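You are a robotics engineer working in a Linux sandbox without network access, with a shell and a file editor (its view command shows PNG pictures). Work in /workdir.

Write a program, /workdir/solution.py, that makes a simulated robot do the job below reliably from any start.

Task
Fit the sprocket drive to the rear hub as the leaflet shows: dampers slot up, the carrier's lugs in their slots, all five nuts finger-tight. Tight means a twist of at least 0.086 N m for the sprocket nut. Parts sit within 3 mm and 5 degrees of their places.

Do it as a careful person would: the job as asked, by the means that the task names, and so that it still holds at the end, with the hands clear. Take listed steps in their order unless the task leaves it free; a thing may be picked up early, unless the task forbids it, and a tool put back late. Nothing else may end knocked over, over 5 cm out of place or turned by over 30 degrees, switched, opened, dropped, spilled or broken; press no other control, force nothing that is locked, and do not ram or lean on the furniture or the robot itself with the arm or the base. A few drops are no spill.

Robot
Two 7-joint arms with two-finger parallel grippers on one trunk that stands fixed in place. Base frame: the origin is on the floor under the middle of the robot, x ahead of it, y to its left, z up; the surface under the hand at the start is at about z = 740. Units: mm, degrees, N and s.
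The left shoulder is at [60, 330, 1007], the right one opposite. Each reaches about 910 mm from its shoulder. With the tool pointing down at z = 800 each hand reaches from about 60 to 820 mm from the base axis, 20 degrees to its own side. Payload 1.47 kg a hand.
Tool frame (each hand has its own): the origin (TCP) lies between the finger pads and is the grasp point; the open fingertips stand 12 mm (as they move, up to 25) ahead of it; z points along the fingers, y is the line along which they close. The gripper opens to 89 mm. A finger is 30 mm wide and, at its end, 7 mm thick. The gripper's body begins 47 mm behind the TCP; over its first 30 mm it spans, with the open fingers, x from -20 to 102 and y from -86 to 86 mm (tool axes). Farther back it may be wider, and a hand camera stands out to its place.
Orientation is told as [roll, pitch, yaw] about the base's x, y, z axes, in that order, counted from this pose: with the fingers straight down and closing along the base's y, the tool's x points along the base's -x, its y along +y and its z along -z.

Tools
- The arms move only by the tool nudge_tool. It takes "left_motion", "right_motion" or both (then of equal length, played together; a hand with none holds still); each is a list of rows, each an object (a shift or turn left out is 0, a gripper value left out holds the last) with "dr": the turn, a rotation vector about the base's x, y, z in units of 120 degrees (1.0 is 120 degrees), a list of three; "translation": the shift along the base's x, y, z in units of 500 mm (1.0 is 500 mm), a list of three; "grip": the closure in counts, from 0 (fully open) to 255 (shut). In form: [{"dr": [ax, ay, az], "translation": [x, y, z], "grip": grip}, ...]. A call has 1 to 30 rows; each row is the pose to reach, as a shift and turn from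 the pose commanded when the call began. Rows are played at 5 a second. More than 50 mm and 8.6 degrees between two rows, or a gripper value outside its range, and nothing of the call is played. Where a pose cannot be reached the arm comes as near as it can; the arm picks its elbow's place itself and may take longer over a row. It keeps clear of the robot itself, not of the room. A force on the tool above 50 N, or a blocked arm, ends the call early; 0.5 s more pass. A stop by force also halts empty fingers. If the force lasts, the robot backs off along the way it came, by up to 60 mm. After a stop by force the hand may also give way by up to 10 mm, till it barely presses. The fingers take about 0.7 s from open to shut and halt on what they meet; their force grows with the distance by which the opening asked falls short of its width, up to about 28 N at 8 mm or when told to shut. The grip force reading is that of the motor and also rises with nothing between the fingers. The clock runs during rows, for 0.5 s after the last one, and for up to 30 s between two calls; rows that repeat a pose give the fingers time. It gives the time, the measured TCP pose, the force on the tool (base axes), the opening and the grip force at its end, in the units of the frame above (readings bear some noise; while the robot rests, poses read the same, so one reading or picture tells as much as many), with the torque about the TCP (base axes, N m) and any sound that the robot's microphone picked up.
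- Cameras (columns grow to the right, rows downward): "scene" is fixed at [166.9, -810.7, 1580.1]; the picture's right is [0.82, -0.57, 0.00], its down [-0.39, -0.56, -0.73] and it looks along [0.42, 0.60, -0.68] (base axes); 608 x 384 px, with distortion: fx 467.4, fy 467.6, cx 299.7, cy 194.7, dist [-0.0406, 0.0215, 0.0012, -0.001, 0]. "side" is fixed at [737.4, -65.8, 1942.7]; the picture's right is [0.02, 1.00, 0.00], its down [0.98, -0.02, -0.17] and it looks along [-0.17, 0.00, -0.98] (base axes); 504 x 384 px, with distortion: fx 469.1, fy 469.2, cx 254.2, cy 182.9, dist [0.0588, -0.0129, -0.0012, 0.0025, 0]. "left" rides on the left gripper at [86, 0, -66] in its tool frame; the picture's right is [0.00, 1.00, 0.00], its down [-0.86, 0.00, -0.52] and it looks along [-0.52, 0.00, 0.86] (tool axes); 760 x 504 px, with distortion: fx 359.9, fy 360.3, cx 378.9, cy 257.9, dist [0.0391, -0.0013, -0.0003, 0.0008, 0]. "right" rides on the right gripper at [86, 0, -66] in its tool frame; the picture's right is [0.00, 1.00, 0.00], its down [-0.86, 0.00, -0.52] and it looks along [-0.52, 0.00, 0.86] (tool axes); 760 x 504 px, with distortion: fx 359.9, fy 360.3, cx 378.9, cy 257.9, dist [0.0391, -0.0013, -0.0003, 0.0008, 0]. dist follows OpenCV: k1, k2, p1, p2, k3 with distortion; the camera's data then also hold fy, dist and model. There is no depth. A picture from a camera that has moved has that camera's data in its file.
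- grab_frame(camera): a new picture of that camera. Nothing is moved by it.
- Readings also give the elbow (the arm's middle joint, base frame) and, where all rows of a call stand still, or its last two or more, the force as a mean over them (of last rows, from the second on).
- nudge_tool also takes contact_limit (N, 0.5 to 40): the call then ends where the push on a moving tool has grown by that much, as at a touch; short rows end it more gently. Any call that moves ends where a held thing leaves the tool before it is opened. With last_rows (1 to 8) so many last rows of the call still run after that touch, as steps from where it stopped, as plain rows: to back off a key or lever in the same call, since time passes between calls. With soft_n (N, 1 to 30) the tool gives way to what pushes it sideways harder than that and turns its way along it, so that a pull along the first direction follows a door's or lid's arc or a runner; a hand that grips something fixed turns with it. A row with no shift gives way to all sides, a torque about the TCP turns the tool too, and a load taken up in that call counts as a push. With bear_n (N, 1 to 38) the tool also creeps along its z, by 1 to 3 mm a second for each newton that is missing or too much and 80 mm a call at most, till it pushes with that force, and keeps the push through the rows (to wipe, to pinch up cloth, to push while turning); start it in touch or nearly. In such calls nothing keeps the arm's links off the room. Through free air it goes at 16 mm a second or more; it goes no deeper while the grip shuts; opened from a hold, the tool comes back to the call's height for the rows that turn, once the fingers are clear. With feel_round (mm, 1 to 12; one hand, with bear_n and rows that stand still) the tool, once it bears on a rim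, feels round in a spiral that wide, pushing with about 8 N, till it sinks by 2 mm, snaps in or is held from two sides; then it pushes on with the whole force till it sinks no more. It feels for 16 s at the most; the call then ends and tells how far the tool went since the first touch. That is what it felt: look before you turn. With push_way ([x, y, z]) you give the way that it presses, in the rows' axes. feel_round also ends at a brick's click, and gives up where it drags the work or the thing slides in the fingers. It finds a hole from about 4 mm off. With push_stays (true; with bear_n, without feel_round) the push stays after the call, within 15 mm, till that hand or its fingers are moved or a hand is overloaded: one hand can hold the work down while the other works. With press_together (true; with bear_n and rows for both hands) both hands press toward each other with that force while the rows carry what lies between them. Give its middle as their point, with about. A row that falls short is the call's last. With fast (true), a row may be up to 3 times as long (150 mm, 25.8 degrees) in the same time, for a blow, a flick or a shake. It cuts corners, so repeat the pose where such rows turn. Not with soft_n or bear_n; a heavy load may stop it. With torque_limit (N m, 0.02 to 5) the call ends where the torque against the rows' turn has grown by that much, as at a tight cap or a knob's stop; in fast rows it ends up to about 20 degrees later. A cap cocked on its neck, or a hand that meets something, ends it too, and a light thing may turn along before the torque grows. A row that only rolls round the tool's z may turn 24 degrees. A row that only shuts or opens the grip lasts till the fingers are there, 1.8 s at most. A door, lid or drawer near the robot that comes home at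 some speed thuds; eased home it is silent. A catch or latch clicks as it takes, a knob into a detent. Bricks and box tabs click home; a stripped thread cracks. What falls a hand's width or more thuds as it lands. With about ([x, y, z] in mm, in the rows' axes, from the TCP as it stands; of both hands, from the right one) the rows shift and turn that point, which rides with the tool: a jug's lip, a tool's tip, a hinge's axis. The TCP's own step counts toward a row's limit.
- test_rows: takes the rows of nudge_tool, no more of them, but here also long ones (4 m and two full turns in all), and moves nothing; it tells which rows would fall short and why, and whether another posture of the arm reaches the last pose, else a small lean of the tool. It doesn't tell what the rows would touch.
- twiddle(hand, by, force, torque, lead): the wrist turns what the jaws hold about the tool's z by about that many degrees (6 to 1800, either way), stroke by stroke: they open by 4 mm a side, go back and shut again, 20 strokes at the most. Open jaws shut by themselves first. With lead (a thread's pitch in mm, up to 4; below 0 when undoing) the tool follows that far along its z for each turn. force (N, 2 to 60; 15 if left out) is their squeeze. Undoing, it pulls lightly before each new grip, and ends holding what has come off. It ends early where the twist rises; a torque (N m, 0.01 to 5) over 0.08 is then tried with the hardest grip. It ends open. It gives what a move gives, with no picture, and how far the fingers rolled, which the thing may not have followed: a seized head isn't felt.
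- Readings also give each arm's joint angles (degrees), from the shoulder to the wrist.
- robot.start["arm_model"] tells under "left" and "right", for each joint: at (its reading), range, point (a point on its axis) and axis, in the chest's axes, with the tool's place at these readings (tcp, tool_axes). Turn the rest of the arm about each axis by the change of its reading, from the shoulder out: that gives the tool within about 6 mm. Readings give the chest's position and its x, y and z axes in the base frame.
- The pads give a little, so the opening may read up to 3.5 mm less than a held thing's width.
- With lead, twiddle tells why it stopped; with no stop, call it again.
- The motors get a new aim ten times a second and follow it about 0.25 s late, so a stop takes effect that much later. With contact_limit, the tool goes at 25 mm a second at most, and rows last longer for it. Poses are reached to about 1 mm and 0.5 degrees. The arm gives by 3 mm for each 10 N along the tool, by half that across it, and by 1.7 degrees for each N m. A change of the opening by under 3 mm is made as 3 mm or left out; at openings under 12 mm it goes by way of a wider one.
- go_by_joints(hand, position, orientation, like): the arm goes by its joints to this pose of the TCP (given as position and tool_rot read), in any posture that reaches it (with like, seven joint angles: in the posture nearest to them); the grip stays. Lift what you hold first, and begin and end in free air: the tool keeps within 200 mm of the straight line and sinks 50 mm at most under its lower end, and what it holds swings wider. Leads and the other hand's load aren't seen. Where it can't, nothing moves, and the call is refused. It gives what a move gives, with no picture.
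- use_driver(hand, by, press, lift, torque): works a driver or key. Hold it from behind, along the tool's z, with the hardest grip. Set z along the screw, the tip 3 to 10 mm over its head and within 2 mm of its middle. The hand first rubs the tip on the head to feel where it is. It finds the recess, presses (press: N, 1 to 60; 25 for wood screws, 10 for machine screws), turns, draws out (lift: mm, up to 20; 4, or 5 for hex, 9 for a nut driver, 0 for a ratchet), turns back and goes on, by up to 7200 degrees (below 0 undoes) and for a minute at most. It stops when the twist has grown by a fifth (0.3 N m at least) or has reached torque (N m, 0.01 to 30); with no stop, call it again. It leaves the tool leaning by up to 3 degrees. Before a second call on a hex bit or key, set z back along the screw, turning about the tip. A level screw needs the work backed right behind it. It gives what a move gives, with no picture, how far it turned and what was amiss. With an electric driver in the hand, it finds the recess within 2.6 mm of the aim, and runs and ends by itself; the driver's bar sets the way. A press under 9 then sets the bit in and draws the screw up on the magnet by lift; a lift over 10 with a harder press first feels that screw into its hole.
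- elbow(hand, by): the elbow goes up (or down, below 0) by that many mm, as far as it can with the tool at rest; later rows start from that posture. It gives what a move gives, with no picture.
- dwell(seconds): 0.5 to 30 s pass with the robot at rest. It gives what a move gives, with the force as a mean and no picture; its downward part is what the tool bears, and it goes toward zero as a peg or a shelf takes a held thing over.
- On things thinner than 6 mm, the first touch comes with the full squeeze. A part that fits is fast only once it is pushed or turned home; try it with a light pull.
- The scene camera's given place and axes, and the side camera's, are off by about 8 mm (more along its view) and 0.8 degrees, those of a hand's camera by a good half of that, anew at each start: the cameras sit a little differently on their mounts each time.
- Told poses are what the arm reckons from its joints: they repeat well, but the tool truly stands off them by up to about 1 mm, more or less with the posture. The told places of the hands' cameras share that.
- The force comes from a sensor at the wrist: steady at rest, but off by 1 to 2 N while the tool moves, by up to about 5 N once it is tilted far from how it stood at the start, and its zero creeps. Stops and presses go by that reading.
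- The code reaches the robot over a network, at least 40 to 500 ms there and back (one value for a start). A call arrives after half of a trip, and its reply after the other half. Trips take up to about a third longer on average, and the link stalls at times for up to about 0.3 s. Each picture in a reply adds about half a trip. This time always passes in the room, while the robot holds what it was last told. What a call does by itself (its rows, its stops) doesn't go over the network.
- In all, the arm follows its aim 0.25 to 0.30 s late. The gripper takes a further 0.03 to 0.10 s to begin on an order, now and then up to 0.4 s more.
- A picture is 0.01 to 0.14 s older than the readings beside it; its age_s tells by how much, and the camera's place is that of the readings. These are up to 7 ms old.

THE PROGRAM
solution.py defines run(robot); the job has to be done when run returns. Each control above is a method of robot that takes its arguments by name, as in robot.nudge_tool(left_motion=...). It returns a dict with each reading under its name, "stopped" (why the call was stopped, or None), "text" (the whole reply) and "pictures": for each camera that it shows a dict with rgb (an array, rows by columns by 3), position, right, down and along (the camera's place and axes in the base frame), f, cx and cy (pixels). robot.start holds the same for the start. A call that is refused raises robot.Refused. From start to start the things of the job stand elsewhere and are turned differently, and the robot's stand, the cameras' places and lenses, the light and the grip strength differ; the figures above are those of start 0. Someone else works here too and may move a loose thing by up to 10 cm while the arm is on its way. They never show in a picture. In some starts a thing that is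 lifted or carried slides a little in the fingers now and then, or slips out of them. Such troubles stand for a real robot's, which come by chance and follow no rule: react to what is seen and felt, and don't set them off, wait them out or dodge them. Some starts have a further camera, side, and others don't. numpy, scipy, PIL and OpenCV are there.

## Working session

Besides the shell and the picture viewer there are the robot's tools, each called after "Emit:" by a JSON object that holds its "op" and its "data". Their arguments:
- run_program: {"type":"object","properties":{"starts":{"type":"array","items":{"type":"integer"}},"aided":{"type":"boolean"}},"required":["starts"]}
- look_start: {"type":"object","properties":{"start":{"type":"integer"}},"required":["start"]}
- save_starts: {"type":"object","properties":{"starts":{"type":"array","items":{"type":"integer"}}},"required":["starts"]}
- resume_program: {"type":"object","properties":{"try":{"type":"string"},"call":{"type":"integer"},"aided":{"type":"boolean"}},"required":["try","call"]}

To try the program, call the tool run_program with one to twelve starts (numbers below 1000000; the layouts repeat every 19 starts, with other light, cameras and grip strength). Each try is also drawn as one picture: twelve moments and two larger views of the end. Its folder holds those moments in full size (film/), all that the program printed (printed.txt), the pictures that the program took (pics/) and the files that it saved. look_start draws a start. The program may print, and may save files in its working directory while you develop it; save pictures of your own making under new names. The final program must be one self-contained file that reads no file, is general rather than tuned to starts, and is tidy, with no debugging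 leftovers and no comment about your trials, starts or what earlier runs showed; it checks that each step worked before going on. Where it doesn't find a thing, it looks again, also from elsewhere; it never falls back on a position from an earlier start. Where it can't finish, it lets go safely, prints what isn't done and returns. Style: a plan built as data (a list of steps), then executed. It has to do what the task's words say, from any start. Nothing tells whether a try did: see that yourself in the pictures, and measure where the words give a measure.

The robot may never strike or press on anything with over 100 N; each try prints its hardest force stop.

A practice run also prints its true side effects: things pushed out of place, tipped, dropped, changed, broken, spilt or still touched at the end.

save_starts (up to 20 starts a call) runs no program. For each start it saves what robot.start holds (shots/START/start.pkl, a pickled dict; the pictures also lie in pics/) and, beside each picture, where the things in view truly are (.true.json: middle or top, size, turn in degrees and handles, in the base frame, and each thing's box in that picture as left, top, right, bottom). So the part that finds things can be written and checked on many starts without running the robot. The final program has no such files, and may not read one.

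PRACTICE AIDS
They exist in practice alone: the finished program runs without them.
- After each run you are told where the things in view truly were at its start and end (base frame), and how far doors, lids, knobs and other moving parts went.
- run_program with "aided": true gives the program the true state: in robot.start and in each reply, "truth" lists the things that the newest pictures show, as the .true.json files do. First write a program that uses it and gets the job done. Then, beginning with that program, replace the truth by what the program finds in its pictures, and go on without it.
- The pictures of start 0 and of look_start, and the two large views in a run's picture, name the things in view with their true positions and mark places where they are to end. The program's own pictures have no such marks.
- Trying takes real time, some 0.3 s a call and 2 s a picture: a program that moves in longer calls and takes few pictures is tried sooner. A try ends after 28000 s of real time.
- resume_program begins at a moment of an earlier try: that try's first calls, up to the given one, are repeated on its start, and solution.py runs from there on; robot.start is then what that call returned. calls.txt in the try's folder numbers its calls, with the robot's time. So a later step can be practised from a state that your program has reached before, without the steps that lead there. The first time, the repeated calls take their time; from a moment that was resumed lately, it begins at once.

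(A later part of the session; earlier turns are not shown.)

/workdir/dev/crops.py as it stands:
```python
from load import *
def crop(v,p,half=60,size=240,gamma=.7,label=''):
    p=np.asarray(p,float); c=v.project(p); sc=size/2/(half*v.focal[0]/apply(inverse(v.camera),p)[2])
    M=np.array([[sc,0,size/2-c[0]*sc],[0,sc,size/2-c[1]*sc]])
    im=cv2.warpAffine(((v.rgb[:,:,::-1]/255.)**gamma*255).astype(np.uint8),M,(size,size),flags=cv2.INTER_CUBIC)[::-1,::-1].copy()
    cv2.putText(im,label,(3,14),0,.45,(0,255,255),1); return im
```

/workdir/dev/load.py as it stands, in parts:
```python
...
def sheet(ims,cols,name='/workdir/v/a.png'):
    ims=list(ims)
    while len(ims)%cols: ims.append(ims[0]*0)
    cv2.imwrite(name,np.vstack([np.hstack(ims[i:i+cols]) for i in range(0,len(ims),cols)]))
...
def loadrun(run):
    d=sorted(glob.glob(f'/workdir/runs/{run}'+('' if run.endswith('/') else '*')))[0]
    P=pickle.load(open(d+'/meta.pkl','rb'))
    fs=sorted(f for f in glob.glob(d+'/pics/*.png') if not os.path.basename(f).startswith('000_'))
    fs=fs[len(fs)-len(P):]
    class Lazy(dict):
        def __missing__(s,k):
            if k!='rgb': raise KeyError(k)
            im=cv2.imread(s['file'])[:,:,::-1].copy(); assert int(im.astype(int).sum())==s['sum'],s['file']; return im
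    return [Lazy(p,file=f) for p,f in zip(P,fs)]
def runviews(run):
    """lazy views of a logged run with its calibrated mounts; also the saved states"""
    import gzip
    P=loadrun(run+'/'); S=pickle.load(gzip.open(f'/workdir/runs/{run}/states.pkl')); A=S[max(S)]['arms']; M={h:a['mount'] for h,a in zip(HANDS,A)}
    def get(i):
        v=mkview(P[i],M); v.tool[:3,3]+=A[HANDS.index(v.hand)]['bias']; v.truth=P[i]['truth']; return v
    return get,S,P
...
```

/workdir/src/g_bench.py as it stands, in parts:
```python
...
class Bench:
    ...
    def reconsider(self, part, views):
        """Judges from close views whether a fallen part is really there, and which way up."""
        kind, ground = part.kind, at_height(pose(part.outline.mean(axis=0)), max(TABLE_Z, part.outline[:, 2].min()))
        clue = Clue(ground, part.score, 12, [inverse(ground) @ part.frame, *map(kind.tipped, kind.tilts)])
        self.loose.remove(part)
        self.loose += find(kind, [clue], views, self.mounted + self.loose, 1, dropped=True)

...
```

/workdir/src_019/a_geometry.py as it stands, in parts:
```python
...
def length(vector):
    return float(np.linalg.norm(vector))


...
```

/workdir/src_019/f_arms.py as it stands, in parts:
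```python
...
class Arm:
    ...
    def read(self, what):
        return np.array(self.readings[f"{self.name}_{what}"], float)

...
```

Emit:
{"op": "run_program", "data": {"starts": [60,61,62,63,64,66], "aided": true}}

```text
start 60: the program ran to its end; ended at 2878 s after 1172 calls; force stops 0; side effects: none; picture: runs/020_start60/film.png
truly, at the start (base frame, mm): rubber damper middle [638.0, 282.0, 751.0], turned 86.0 degrees; rubber damper middle [728.0, 397.0, 751.0], turned 125.0 degrees; rubber damper middle [463.0, 214.0, 751.0], turned 46.0 degrees; rubber damper middle [563.0, 290.0, 751.0], turned -180.0 degrees; rubber damper middle [490.0, 90.0, 751.0], turned 17.0 degrees; sprocket carrier middle [658.0, 164.0, 760.0], turned 87.0 degrees; rear sprocket middle [647.0, -313.0, 761.0], turned -87.0 degrees; axle collar middle [749.0, -64.0, 748.0], turned -21.0 degrees; sprocket nut middle [457.0, -310.0, 746.0], turned -88.0 degrees; sprocket nut middle [395.0, -21.0, 746.0], turned -116.0 degrees; sprocket nut middle [746.0, -172.0, 746.0], turned -60.0 degrees; sprocket nut middle [409.0, -359.0, 746.0], turned -180.0 degrees; sprocket nut middle [439.0, -169.0, 746.0], turned 92.0 degrees
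truly, at the end (base frame, mm): rubber damper middle [610.0, 179.0, 775.0], turned 128.0 degrees; rubber damper middle [571.0, -12.0, 844.0], turned 126.0 degrees; rubber damper middle [628.0, -11.0, 844.0], turned 54.0 degrees; rubber damper middle [554.0, -64.0, 844.0], turned -162.0 degrees; rubber damper middle [649.0, -223.0, 776.0], turned 136.0 degrees; sprocket carrier middle [658.0, 164.0, 760.0], turned 88.0 degrees; rear sprocket middle [647.0, -313.0, 761.0], turned -87.0 degrees; axle collar middle [430.0, -240.0, 748.0], turned 39.0 degrees; sprocket nut middle [457.0, -310.0, 746.0], turned -88.0 degrees; sprocket nut middle [395.0, -21.0, 746.0], turned -116.0 degrees; sprocket nut middle [746.0, -172.0, 746.0], turned -60.0 degrees; sprocket nut middle [409.0, -359.0, 746.0], turned -180.0 degrees; sprocket nut middle [439.0, -169.0, 746.0], turned 92.0 degrees

start 61: the program ran to its end; ended at 1589 s after 715 calls; force stops 0; side effects: none; picture: runs/020_start61/film.png
truly, at the start (base frame, mm): rubber damper middle [330.0, 311.0, 751.0], turned -97.0 degrees; rubber damper middle [602.0, 445.0, 751.0], turned -159.0 degrees; rubber damper middle [319.0, 138.0, 751.0], turned -37.0 degrees; rubber damper middle [418.0, 429.0, 751.0], turned 135.0 degrees; rubber damper middle [405.0, 556.0, 751.0], turned 135.0 degrees; sprocket carrier middle [469.0, 278.0, 760.0], turned 79.0 degrees; rear sprocket middle [488.0, -213.0, 761.0], turned -86.0 degrees; axle collar middle [278.0, 23.0, 748.0], turned -149.0 degrees; sprocket nut middle [464.0, -374.0, 746.0], turned -154.0 degrees; sprocket nut middle [318.0, -153.0, 746.0], turned 7.0 degrees; sprocket nut middle [332.0, -349.0, 746.0], turned 78.0 degrees;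 sprocket nut middle [297.0, -413.0, 746.0], turned 131.0 degrees; sprocket nut middle [358.0, -404.0, 746.0], turned -90.0 degrees
truly, at the end (base frame, mm): rubber damper middle [404.0, -18.0, 862.0], turned 11.0 degrees; rubber damper middle [422.0, 38.0, 844.0], turned 126.0 degrees; rubber damper middle [478.0, 39.0, 844.0], turned 54.0 degrees; rubber damper middle [495.0, -15.0, 844.0], turned -18.0 degrees; rubber damper middle [342.0, 388.0, 751.0], turned -92.0 degrees; sprocket carrier middle [469.0, 278.0, 760.0], turned 79.0 degrees; rear sprocket middle [488.0, -213.0, 761.0], turned -86.0 degrees; axle collar middle [278.0, 23.0, 748.0], turned -149.0 degrees; sprocket nut middle [464.0, -374.0, 746.0], turned -154.0 degrees; sprocket nut middle [318.0, -153.0, 746.0], turned 7.0 degrees; sprocket nut middle [332.0, -349.0, 746.0], turned 78.0 degrees; sprocket nut middle [297.0, -413.0, 746.0], turned 131.0 degrees; sprocket nut middle [358.0, -404.0, 746.0], turned -90.0 degrees

start 62: the program ran to its end; ended at 1829 s after 853 calls; force stops 0; side effects: hub damper4 on the floor; picture: runs/020_start62/film.png
truly, at the start (base frame, mm): rubber damper middle [367.0, 394.0, 751.0], turned 66.0 degrees; rubber damper middle [470.0, 370.0, 751.0], turned -83.0 degrees; rubber damper middle [303.0, 307.0, 751.0], turned 6.0 degrees; rubber damper middle [386.0, 274.0, 751.0], turned 179.0 degrees; rubber damper middle [433.0, 185.0, 751.0], turned 176.0 degrees; sprocket carrier middle [581.0, 192.0, 760.0], turned 11.0 degrees; rear sprocket middle [535.0, -267.0, 761.0], turned -89.0 degrees; axle collar middle [463.0, 108.0, 748.0], turned 54.0 degrees; sprocket nut middle [322.0, 18.0, 746.0], turned -25.0 degrees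; sprocket nut middle [310.0, -149.0, 746.0], turned 59.0 degrees; sprocket nut middle [429.0, -251.0, 746.0], turned 76.0 degrees; sprocket nut middle [384.0, -262.0, 746.0], turned -174.0 degrees; sprocket nut middle [439.0, -415.0, 746.0], turned 119.0 degrees; sprocket rest middle [535.0, -267.0, 749.0], turned -89.0 degrees
truly, at the end (base frame, mm): rubber damper middle [545.0, -64.0, 844.0], turned -18.0 degrees; rubber damper middle [455.0, -64.0, 844.0], turned -162.0 degrees; rubber damper middle [528.0, -12.0, 844.0], turned 54.0 degrees; rubber damper middle [472.0, -12.0, 844.0], turned 126.0 degrees; rubber damper middle [13.0, -288.0, 11.0], turned 159.0 degrees; sprocket carrier middle [581.0, 192.0, 760.0], turned 11.0 degrees; rear sprocket middle [535.0, -267.0, 761.0], turned -89.0 degrees; axle collar middle [340.0, -211.0, 748.0], turned 54.0 degrees; sprocket nut middle [322.0, 18.0, 746.0], turned -25.0 degrees; sprocket nut middle [310.0, -149.0, 746.0], turned 59.0 degrees; sprocket nut middle [429.0, -251.0, 746.0], turned 76.0 degrees; sprocket nut middle [384.0, -262.0, 746.0], turned -174.0 degrees; sprocket nut middle [439.0, -415.0, 746.0], turned 119.0 degrees

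start 63: the program ran to its end; ended at 2476 s after 1040 calls; force stops 0; side effects: none; picture: runs/020_start63/film.png
truly, at the start (base frame, mm): rubber damper middle [343.0, 510.0, 751.0], turned 145.0 degrees; rubber damper middle [290.0, 279.0, 751.0], turned 85.0 degrees; rubber damper middle [565.0, 316.0, 751.0], turned 24.0 degrees; rubber damper middle [398.0, 408.0, 751.0], turned 16.0 degrees; rubber damper middle [598.0, 479.0, 751.0], turned 52.0 degrees; sprocket carrier middle [438.0, 269.0, 760.0], turned 5.0 degrees; rear sprocket middle [498.0, -212.0, 761.0], turned -81.0 degrees; axle collar middle [473.0, 407.0, 748.0], turned -51.0 degrees; sprocket nut middle [403.0, -47.0, 746.0], turned -60.0 degrees; sprocket nut middle [290.0, 74.0, 746.0], turned 84.0 degrees; sprocket nut middle [295.0, -159.0, 746.0], turned 80.0 degrees; sprocket nut middle [530.0, -65.0, 746.0], turned 130.0 degrees; sprocket nut middle [263.0, 1.0, 746.0], turned 141.0 degrees
truly, at the end (base frame, mm): rubber damper middle [451.0, 52.0, 844.0], turned -90.0 degrees; rubber damper middle [496.0, 86.0, 844.0], turned -17.0 degrees; rubber damper middle [405.0, 85.0, 844.0], turned -162.0 degrees; rubber damper middle [422.0, 138.0, 844.0], turned 126.0 degrees; rubber damper middle [479.0, 138.0, 844.0], turned 54.0 degrees; sprocket carrier middle [441.0, 268.0, 760.0], turned 6.0 degrees; rear sprocket middle [498.0, -212.0, 761.0], turned -81.0 degrees; axle collar middle [473.0, 407.0, 748.0], turned -51.0 degrees; sprocket nut middle [340.0, -89.0, 746.0], turned -44.0 degrees; sprocket nut middle [280.0, 181.0, 746.0], turned 151.0 degrees; sprocket nut middle [295.0, -159.0, 746.0], turned 80.0 degrees; sprocket nut middle [530.0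, -65.0, 746.0], turned 130.0 degrees; sprocket nut middle [263.0, 1.0, 746.0], turned 141.0 degrees

start 64: the program ran to its end; ended at 1300 s after 629 calls; force stops 0; side effects: none; picture: runs/020_start64/film.png
truly, at the start (base frame, mm): rubber damper middle [438.0, 409.0, 751.0], turned -113.0 degrees; rubber damper middle [455.0, 713.0, 751.0], turned -42.0 degrees; rubber damper middle [383.0, 310.0, 751.0], turned -133.0 degrees; rubber damper middle [511.0, 543.0, 751.0], turned 91.0 degrees; rubber damper middle [635.0, 576.0, 751.0], turned 21.0 degrees; sprocket carrier middle [643.0, 426.0, 760.0], turned -173.0 degrees; rear sprocket middle [581.0, -114.0, 761.0], turned -103.0 degrees; axle collar middle [371.0, 669.0, 748.0], turned 48.0 degrees; sprocket nut middle [415.0, 153.0, 746.0], turned -11.0 degrees; sprocket nut middle [400.0, -147.0, 746.0], turned -128.0 degrees; sprocket nut middle [702.0, 146.0, 746.0], turned 13.0 degrees; sprocket nut middle [380.0, 56.0, 746.0], turned 62.0 degrees; sprocket nut middle [407.0, -286.0, 746.0], turned 88.0 degrees; sprocket rest middle [581.0, -114.0, 749.0], turned -103.0 degrees
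truly, at the end (base frame, mm): rubber damper middle [505.0, 185.0, 844.0], turned -162.0 degrees; rubber damper middle [578.0, 238.0, 844.0], turned 54.0 degrees; rubber damper middle [550.0, 152.0, 844.0], turned -90.0 degrees; rubber damper middle [522.0, 238.0, 844.0], turned 126.0 degrees; rubber damper middle [595.0, 186.0, 844.0], turned -18.0 degrees; sprocket carrier middle [644.0, 427.0, 760.0], turned -174.0 degrees; rear sprocket middle [581.0, -114.0, 761.0], turned -103.0 degrees; axle collar middle [371.0, 669.0, 748.0], turned 48.0 degrees; sprocket nut middle [400.0, 0.0, 746.0], turned 60.0 degrees; sprocket nut middle [400.0, -147.0, 746.0], turned -128.0 degrees; sprocket nut middle [369.0, 122.0, 746.0], turned 16.0 degrees; sprocket nut middle [380.0, 56.0, 746.0], turned 62.0 degrees; sprocket nut middle [407.0, -286.0, 746.0], turned 88.0 degrees

start 66: the program ran to its end; ended at 502 s after 307 calls; force stops 0; side effects: none; picture: runs/020_start66/film.png
truly, at the start (base frame, mm): rubber damper middle [575.0, 403.0, 751.0], turned -137.0 degrees; rubber damper middle [373.0, 235.0, 751.0], turned 152.0 degrees; rubber damper middle [276.0, 106.0, 751.0], turned -140.0 degrees; rubber damper middle [370.0, 345.0, 751.0], turned 102.0 degrees; rubber damper middle [276.0, 400.0, 751.0], turned -101.0 degrees; sprocket carrier middle [519.0, 260.0, 760.0], turned 12.0 degrees; rear sprocket middle [487.0, -311.0, 761.0], turned -93.0 degrees; axle collar middle [266.0, 254.0, 748.0], turned 35.0 degrees; sprocket nut middle [392.0, -169.0, 746.0], turned -161.0 degrees; sprocket nut middle [577.0, -106.0, 746.0], turned -60.0 degrees; sprocket nut middle [313.0, -233.0, 746.0], turned 0.0 degrees; sprocket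 nut middle [357.0, -467.0, 746.0], turned -171.0 degrees; sprocket nut middle [334.0, -304.0, 746.0], turned 81.0 degrees; sprocket rest middle [487.0, -311.0, 749.0], turned -93.0 degrees
truly, at the end (base frame, mm): rubber damper middle [450.0, -48.0, 844.0], turned -90.0 degrees; rubber damper middle [422.0, 38.0, 844.0], turned 126.0 degrees; rubber damper middle [404.0, -14.0, 844.0], turned -162.0 degrees; rubber damper middle [478.0, 39.0, 844.0], turned 54.0 degrees; rubber damper middle [496.0, -15.0, 844.0], turned -18.0 degrees; sprocket carrier middle [519.0, 259.0, 760.0], turned 12.0 degrees; rear sprocket middle [487.0, -311.0, 761.0], turned -93.0 degrees; axle collar middle [266.0, 254.0, 748.0], turned 35.0 degrees; sprocket nut middle [392.0, -169.0, 746.0], turned -161.0 degrees; sprocket nut middle [279.0, -118.0, 746.0], turned 74.0 degrees; sprocket nut middle [313.0, -233.0, 746.0], turned 0.0 degrees; sprocket nut middle [357.0, -467.0, 746.0], turned -171.0 degrees; sprocket nut middle [334.0, -304.0, 746.0], turned 81.0 degrees; sprocket rest middle [487.0, -311.0, 749.0], turned -93.0 degrees
```

```bash
cd /workdir; cat > st.sh <<'EOF'
#!/bin/sh
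# st.sh NNN [width] [maxlines] [start]: troubles in each start of a run
for d in /workdir/runs/$1_start${4:-*}; do echo "== $(basename $d) $(grep '^real' $d/printed.txt) $(grep -c 'drive is fitted' $d/printed.txt)"; awk '/^  #/{n=$1} /^Could|^Not done|Error|Traceback|~ bench p|passed its limit/ || (/~ move/ && !/tilt 0 lean [0-9]+ w/) {print n, $0}' $d/printed.txt | sed -E "s/\.0([],])/\1/g; s/, /,/g; s/'//g; s/ +~ (bench )?/ /; s/gone \[\] //; s/ new \[\]//; s/Could not [^:]*:/!/; s/reconsider.*->/=>/; s/0\.([0-9])/.\1/g; s/nudge.*(passed its limit at [0-9]+).*/\1/" | cut -c1-${2:-130} | head -${3:-40}; done
EOF
./st.sh 020 110 26 | sed 's/damper,\?//g'
```

```text
== 020_start60 real 3984 sim 2877.5 0
#84 p INJECT  25 26 [599,-98,865]
#84 ! the  got away.
#140 p46 new [([556,-105,757],90,.58)]
#148 p49 => None
#164 p INJECT  15 29 [493,149,774]
#164 ! the  got away.
#173 p54 new [([433,230,760],180,.83)]
#179 p57 => ([434,230,760],180,.77)
#226 p77 new [([615,53,769],90,.67)]
#232 p80 => None
#246 p INJECT  20 21 [555,-65,865]
#246 ! the  got away.
#302 p105 new [([553,-23,855],0,.72),([598,-150,753],90,.63)]
#310 p108 => ([553,-23,855],0,.79)
#316 p111 => None
#372 p INJECT  12 23 [602,126,817]
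#372 ! the  got away.
#428 p139 new [([594,53,729],83,.61),([563,-11,853],180,.56)]
#434 p142 => None
#442 p145 => None
#490 move left  [434,230,760] tilt 180 lean 22 w 67 -> [512,364,761] tilt 102 lean 56 cost 18
#508 p153 new [([509,367,757],90,.85)]
#514 p156 => ([509,367,757],90,.84)
#561 p176 new [([640,52,757],90,.63)]
#567 p179 => None
#570 move left  [510,367,757] tilt 90 lean 37 w 67 -> [430,300,740] tilt 0 lean 53 cost 28
== 020_start61 real 1953 sim 1588.5 0
#107 p INJECT  21 22 [406,-17,870]
#107 ! the  got away.
#164 p47 new [([347,-16,756],87,.64)]
#172 p50 => ([360,-28,756],87,.64)
#183 ! the  got away.
#192 p55 new [([450,492,740],0,.82)]
#198 p58 => ([449,492,740],0,.82)
#250 p INJECT  22 26 [415,9,915]
#250 ! the  got away.
#259 p66 new [([476,170,740],0,.87)]
#265 p69 => ([476,170,740],0,.84)
#281 p INJECT  23 28 [457,7,915]
#281 ! the  got away.
#290 p74 new [([599,142,740],0,.87)]
#296 p77 => ([599,143,740],0,.81)
#311 p INJECT  15 27 [417,192,793]
#311 ! the  got away.
#368 p102 new [([446,104,769],90,.56)]
#374 p105 => None
#462 p128 new [([532,16,769],90,.65)]
#468 p131 => None
#468 ! no  lay where a hand can take it.
#497 p143 new [([414,262,776],34,.83)]
#505 p146 => ([414,262,776],34,.85)
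#505 ! no  lay where a hand can take it.
#511 move left  [414,262,776] tilt 34 lean 27 w 67 -> [340,390,740] tilt 0 lean 20 cost 19
== 020_start62 real 2219 sim 1828.8 0
#84 p INJECT  18 21 [455,-65,914]
#84 ! the  got away.
#121 p38 new [([485,47,760],92,.76)]
#129 p41 => None
#151 p49 new [([401,-57,736],80,.57),(nut,[428,-251,740],0,.85)]
#159 p52 => None
#175 p INJECT  15 21 [441,-2,891]
#175 ! the  got away.
#184 p57 new [([487,163,760],180,.76)]
#192 p60 => ([487,164,760],180,.75)
#220 p72 new [([500,52,757],90,.65)]
#228 p75 => ([498,32,740],0,.63)
#342 p85 gone [([498,32,740],0,.63)]
#342 move right  [487,163,760] tilt 180 lean 22 w 67 -> [336,172,761] tilt 102 lean 56 cost 22
#361 p89 new [([333,169,757],90,.75)]
#367 p92 => ([333,169,757],90,.74)
#395 p104 new [([475,55,765],85,.67)]
#403 p107 => None
#425 p115 new [([491,52,757],88,.7)]
#431 p118 => ([490,33,740],0,.63)
#435 move left  [333,169,757] tilt 90 lean 37 w 67 -> [550,390,740] tilt 0 lean 53 cost 28
#453 p123 new [([549,390,740],0,.84)]
#459 p126 => ([550,390,740],0,.84)
#525 p141 gone [([490,33,740],0,.63)] new [([498,31,740],0,.57)]
#533 p144 => None
#555 p152 new [([518,21,768],95,.63)]
== 020_start63 real 2684 sim 2476.1 1
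#95 p26 new [([304,220,740],0,.79)]
#109 p INJECT  23 24 [478,138,866]
#109 ! the  got away.
#118 p31 new [([516,308,755],90,.83)]
#124 p34 => ([516,308,755],90,.84)
#174 p INJECT  32 33 [496,85,865]
#174 ! the  got away.
#211 p54 new [([623,-149,760],180,.78)]
#217 p57 => ([624,-149,760],180,.75)
#265 move left  [516,309,755] tilt 90 lean 0 w 67 -> [426,483,751] tilt 40 lean 50 cost 25
#285 p65 new [([422,486,740],0,.83)]
#291 p68 => ([422,486,740],0,.85)
#305 p INJECT  16 28 [413,264,841]
#305 ! the  got away.
#362 p93 new [([453,181,769],90,.59)]
#368 p96 => ([439,195,769],90,.55)
#382 p INJECT  28 33 [454,178,915]
#382 ! the  got away.
#439 p121 new [([479,220,785],179,.79)]
#445 p124 => ([479,220,785],179,.84)
#449 move left  [479,220,785] tilt 179 lean 22 w 67 -> [276,398,761] tilt 102 lean 55 cost 19
#458 ! the  got away.
#515 p149 new [([480,220,785],178,.79)]
#521 p152 => ([480,220,785],178,.83)
#525 move left  [479,220,785] tilt 178 lean 6 w 67 -> [281,390,760] tilt 180 lean 5 cost 10
#545 p157 new [([280,390,760],180,.8)]
== 020_start64 real 1501 sim 1300.2 1
#64 p22 new [(nut,[400,214,740],0,.77)]
#146 p INJECT  18 20 [578,237,890]
#146 ! the  got away.
#155 p34 new [([725,306,755],90,.81)]
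#161 p37 => ([725,306,755],90,.79)
#175 p INJECT  20 23 [579,237,915]
#175 ! the  got away.
#184 p42 new [([632,334,757],90,.82)]
#190 p45 => ([632,334,757],90,.8)
#204 p INJECT  24 30 [538,227,915]
#204 ! the  got away.
#241 p62 new [([562,294,757],90,.65)]
#249 p65 => None
#270 p73 new [([633,310,759],91,.69)]
#276 p76 => None
#318 move left  [633,334,757] tilt 90 lean 22 w 67 -> [391,510,757] tilt 90 lean 22 cost 10
#338 p84 new [([391,509,757],90,.82)]
#344 p87 => ([391,509,757],90,.81)
#391 p107 new [([584,299,737],79,.66)]
#397 p110 => None
#400 move left  [725,306,755] tilt 90 lean 22 w 67 -> [481,480,755] tilt 90 lean 22 cost 23
#420 p115 new [([488,479,755],90,.8),([578,476,755],90,.78)]
#426 p118 => ([488,480,755],90,.84)
#432 p121 => ([578,476,755],90,.83)
#435 move left  [578,476,755] tilt 90 lean 22 w 67 -> [367,208,748] tilt 30 lean 38 cost 25
#453 p126 new [([365,206,740],0,.84)]
== 020_start66 real 389 sim 501.5 1
#252 p INJECT  19 38 [421,243,793]
#252 ! the  got away.
#261 p40 new [([404,280,740],0,.82)]
#267 p43 => ([404,280,740],0,.8)
```

```bash
cd /workdir/dev; cat > a.py <<'EOF'
from t22 import *
from crops import crop
ims=[]
for run,I,xyz in [(60,(25,26,27,40,45),(649,-223,776)),(60,(117,118,119,134,138),(610,179,775)),(61,(25,26,27,41,46),(404,-18,862)),(63,(71,72,73,88,92),None)]:
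    get,S,P=runviews(f'020_start{run}')
    th=list({tuple(t['centre']):t for i in I for t in P[i]['truth'] if 'damper' in t['name'] and t['tilt']>3 or t['centre'][:2]==list(xyz or [0])[:2]}.values()); print(run,[(t['centre'],t['tilt']) for t in th])
    xyz=xyz or min(th,key=lambda t:length(np.array(t['centre'][:2])-[413,264]))['centre']
    for i in I: ims.append(crop(get(i),xyz,80,180,label=f'{run} p{i}'))
sheet(ims,5)
EOF
python3 a.py
```

```text
60 [([649.0, -223.0, 776.0], 180)]Traceback (most recent call last):
  File "/workdir/dev/a.py", line 8, in <module>
    for i in I: ims.append(crop(get(i),xyz,80,180,label=f'{run} p{i}'))
                                ~~~^^^
  File "/workdir/dev/load.py", line 139, in get
    v=mkview(P[i],M); v.tool[:3,3]+=A[HANDS.index(v.hand)]['bias']; v.truth=P[i]['truth']; return v
  File "/workdir/dev/load.py", line 7, in mkview
    v=View(p,mounts[h],tool,st[h+'_opening']); v.hand=h; v.rgb=p['rgb']; return v
  File "<string>", line 338, in __init__
  File "/workdir/dev/load.py", line 132, in __missing__
    im=cv2.imread(s['file'])[:,:,::-1].copy(); assert int(im.astype(int).sum())==s['sum'],s['file']; return im
                                                      ^^^^^^^^^^^^^^^^^^^^^^^^^^^^^^^^^^^
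AssertionError: /workdir/runs/020_start60//pics/1003_left.png
```

View /workdir/v/a.png

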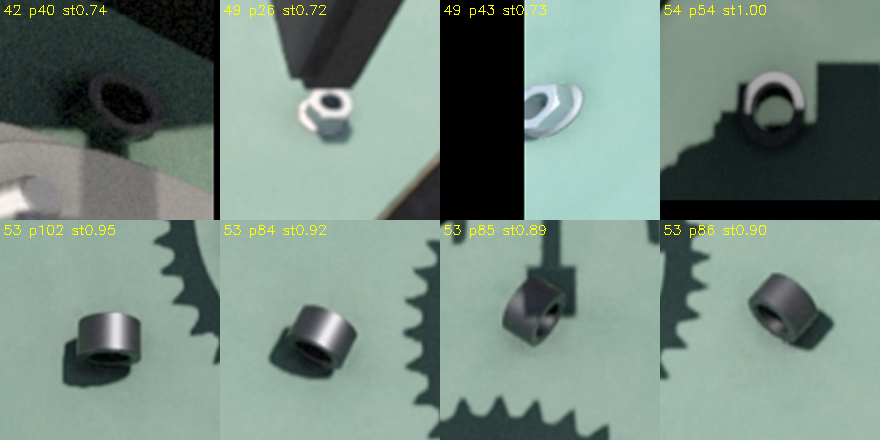

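```bash
cd /workdir/dev; python3 - <<'EOF'
s=open('load.py').read()
s=s.replace("fs=fs[len(fs)-len(P):]","fs.sort(key=lambda f:int(os.path.basename(f).split('_')[0])); fs=fs[len(fs)-len(P):]") if 'fs.sort' not in s else s
open('load.py','w').write(s)
EOF
python3 a.py
```

```text
60 [([649.0, -223.0, 776.0], 180)]
60 [([618.0, 184.0, 783.0], 23), ([434.0, 230.0, 751.0], 180), ([649.0, -223.0, 776.0], 180)]
61 [([402.0, -12.0, 863.0], 48)]
63 [([624.0, -149.0, 751.0], 180), ([390.0, 281.0, 784.0], 143)]
```

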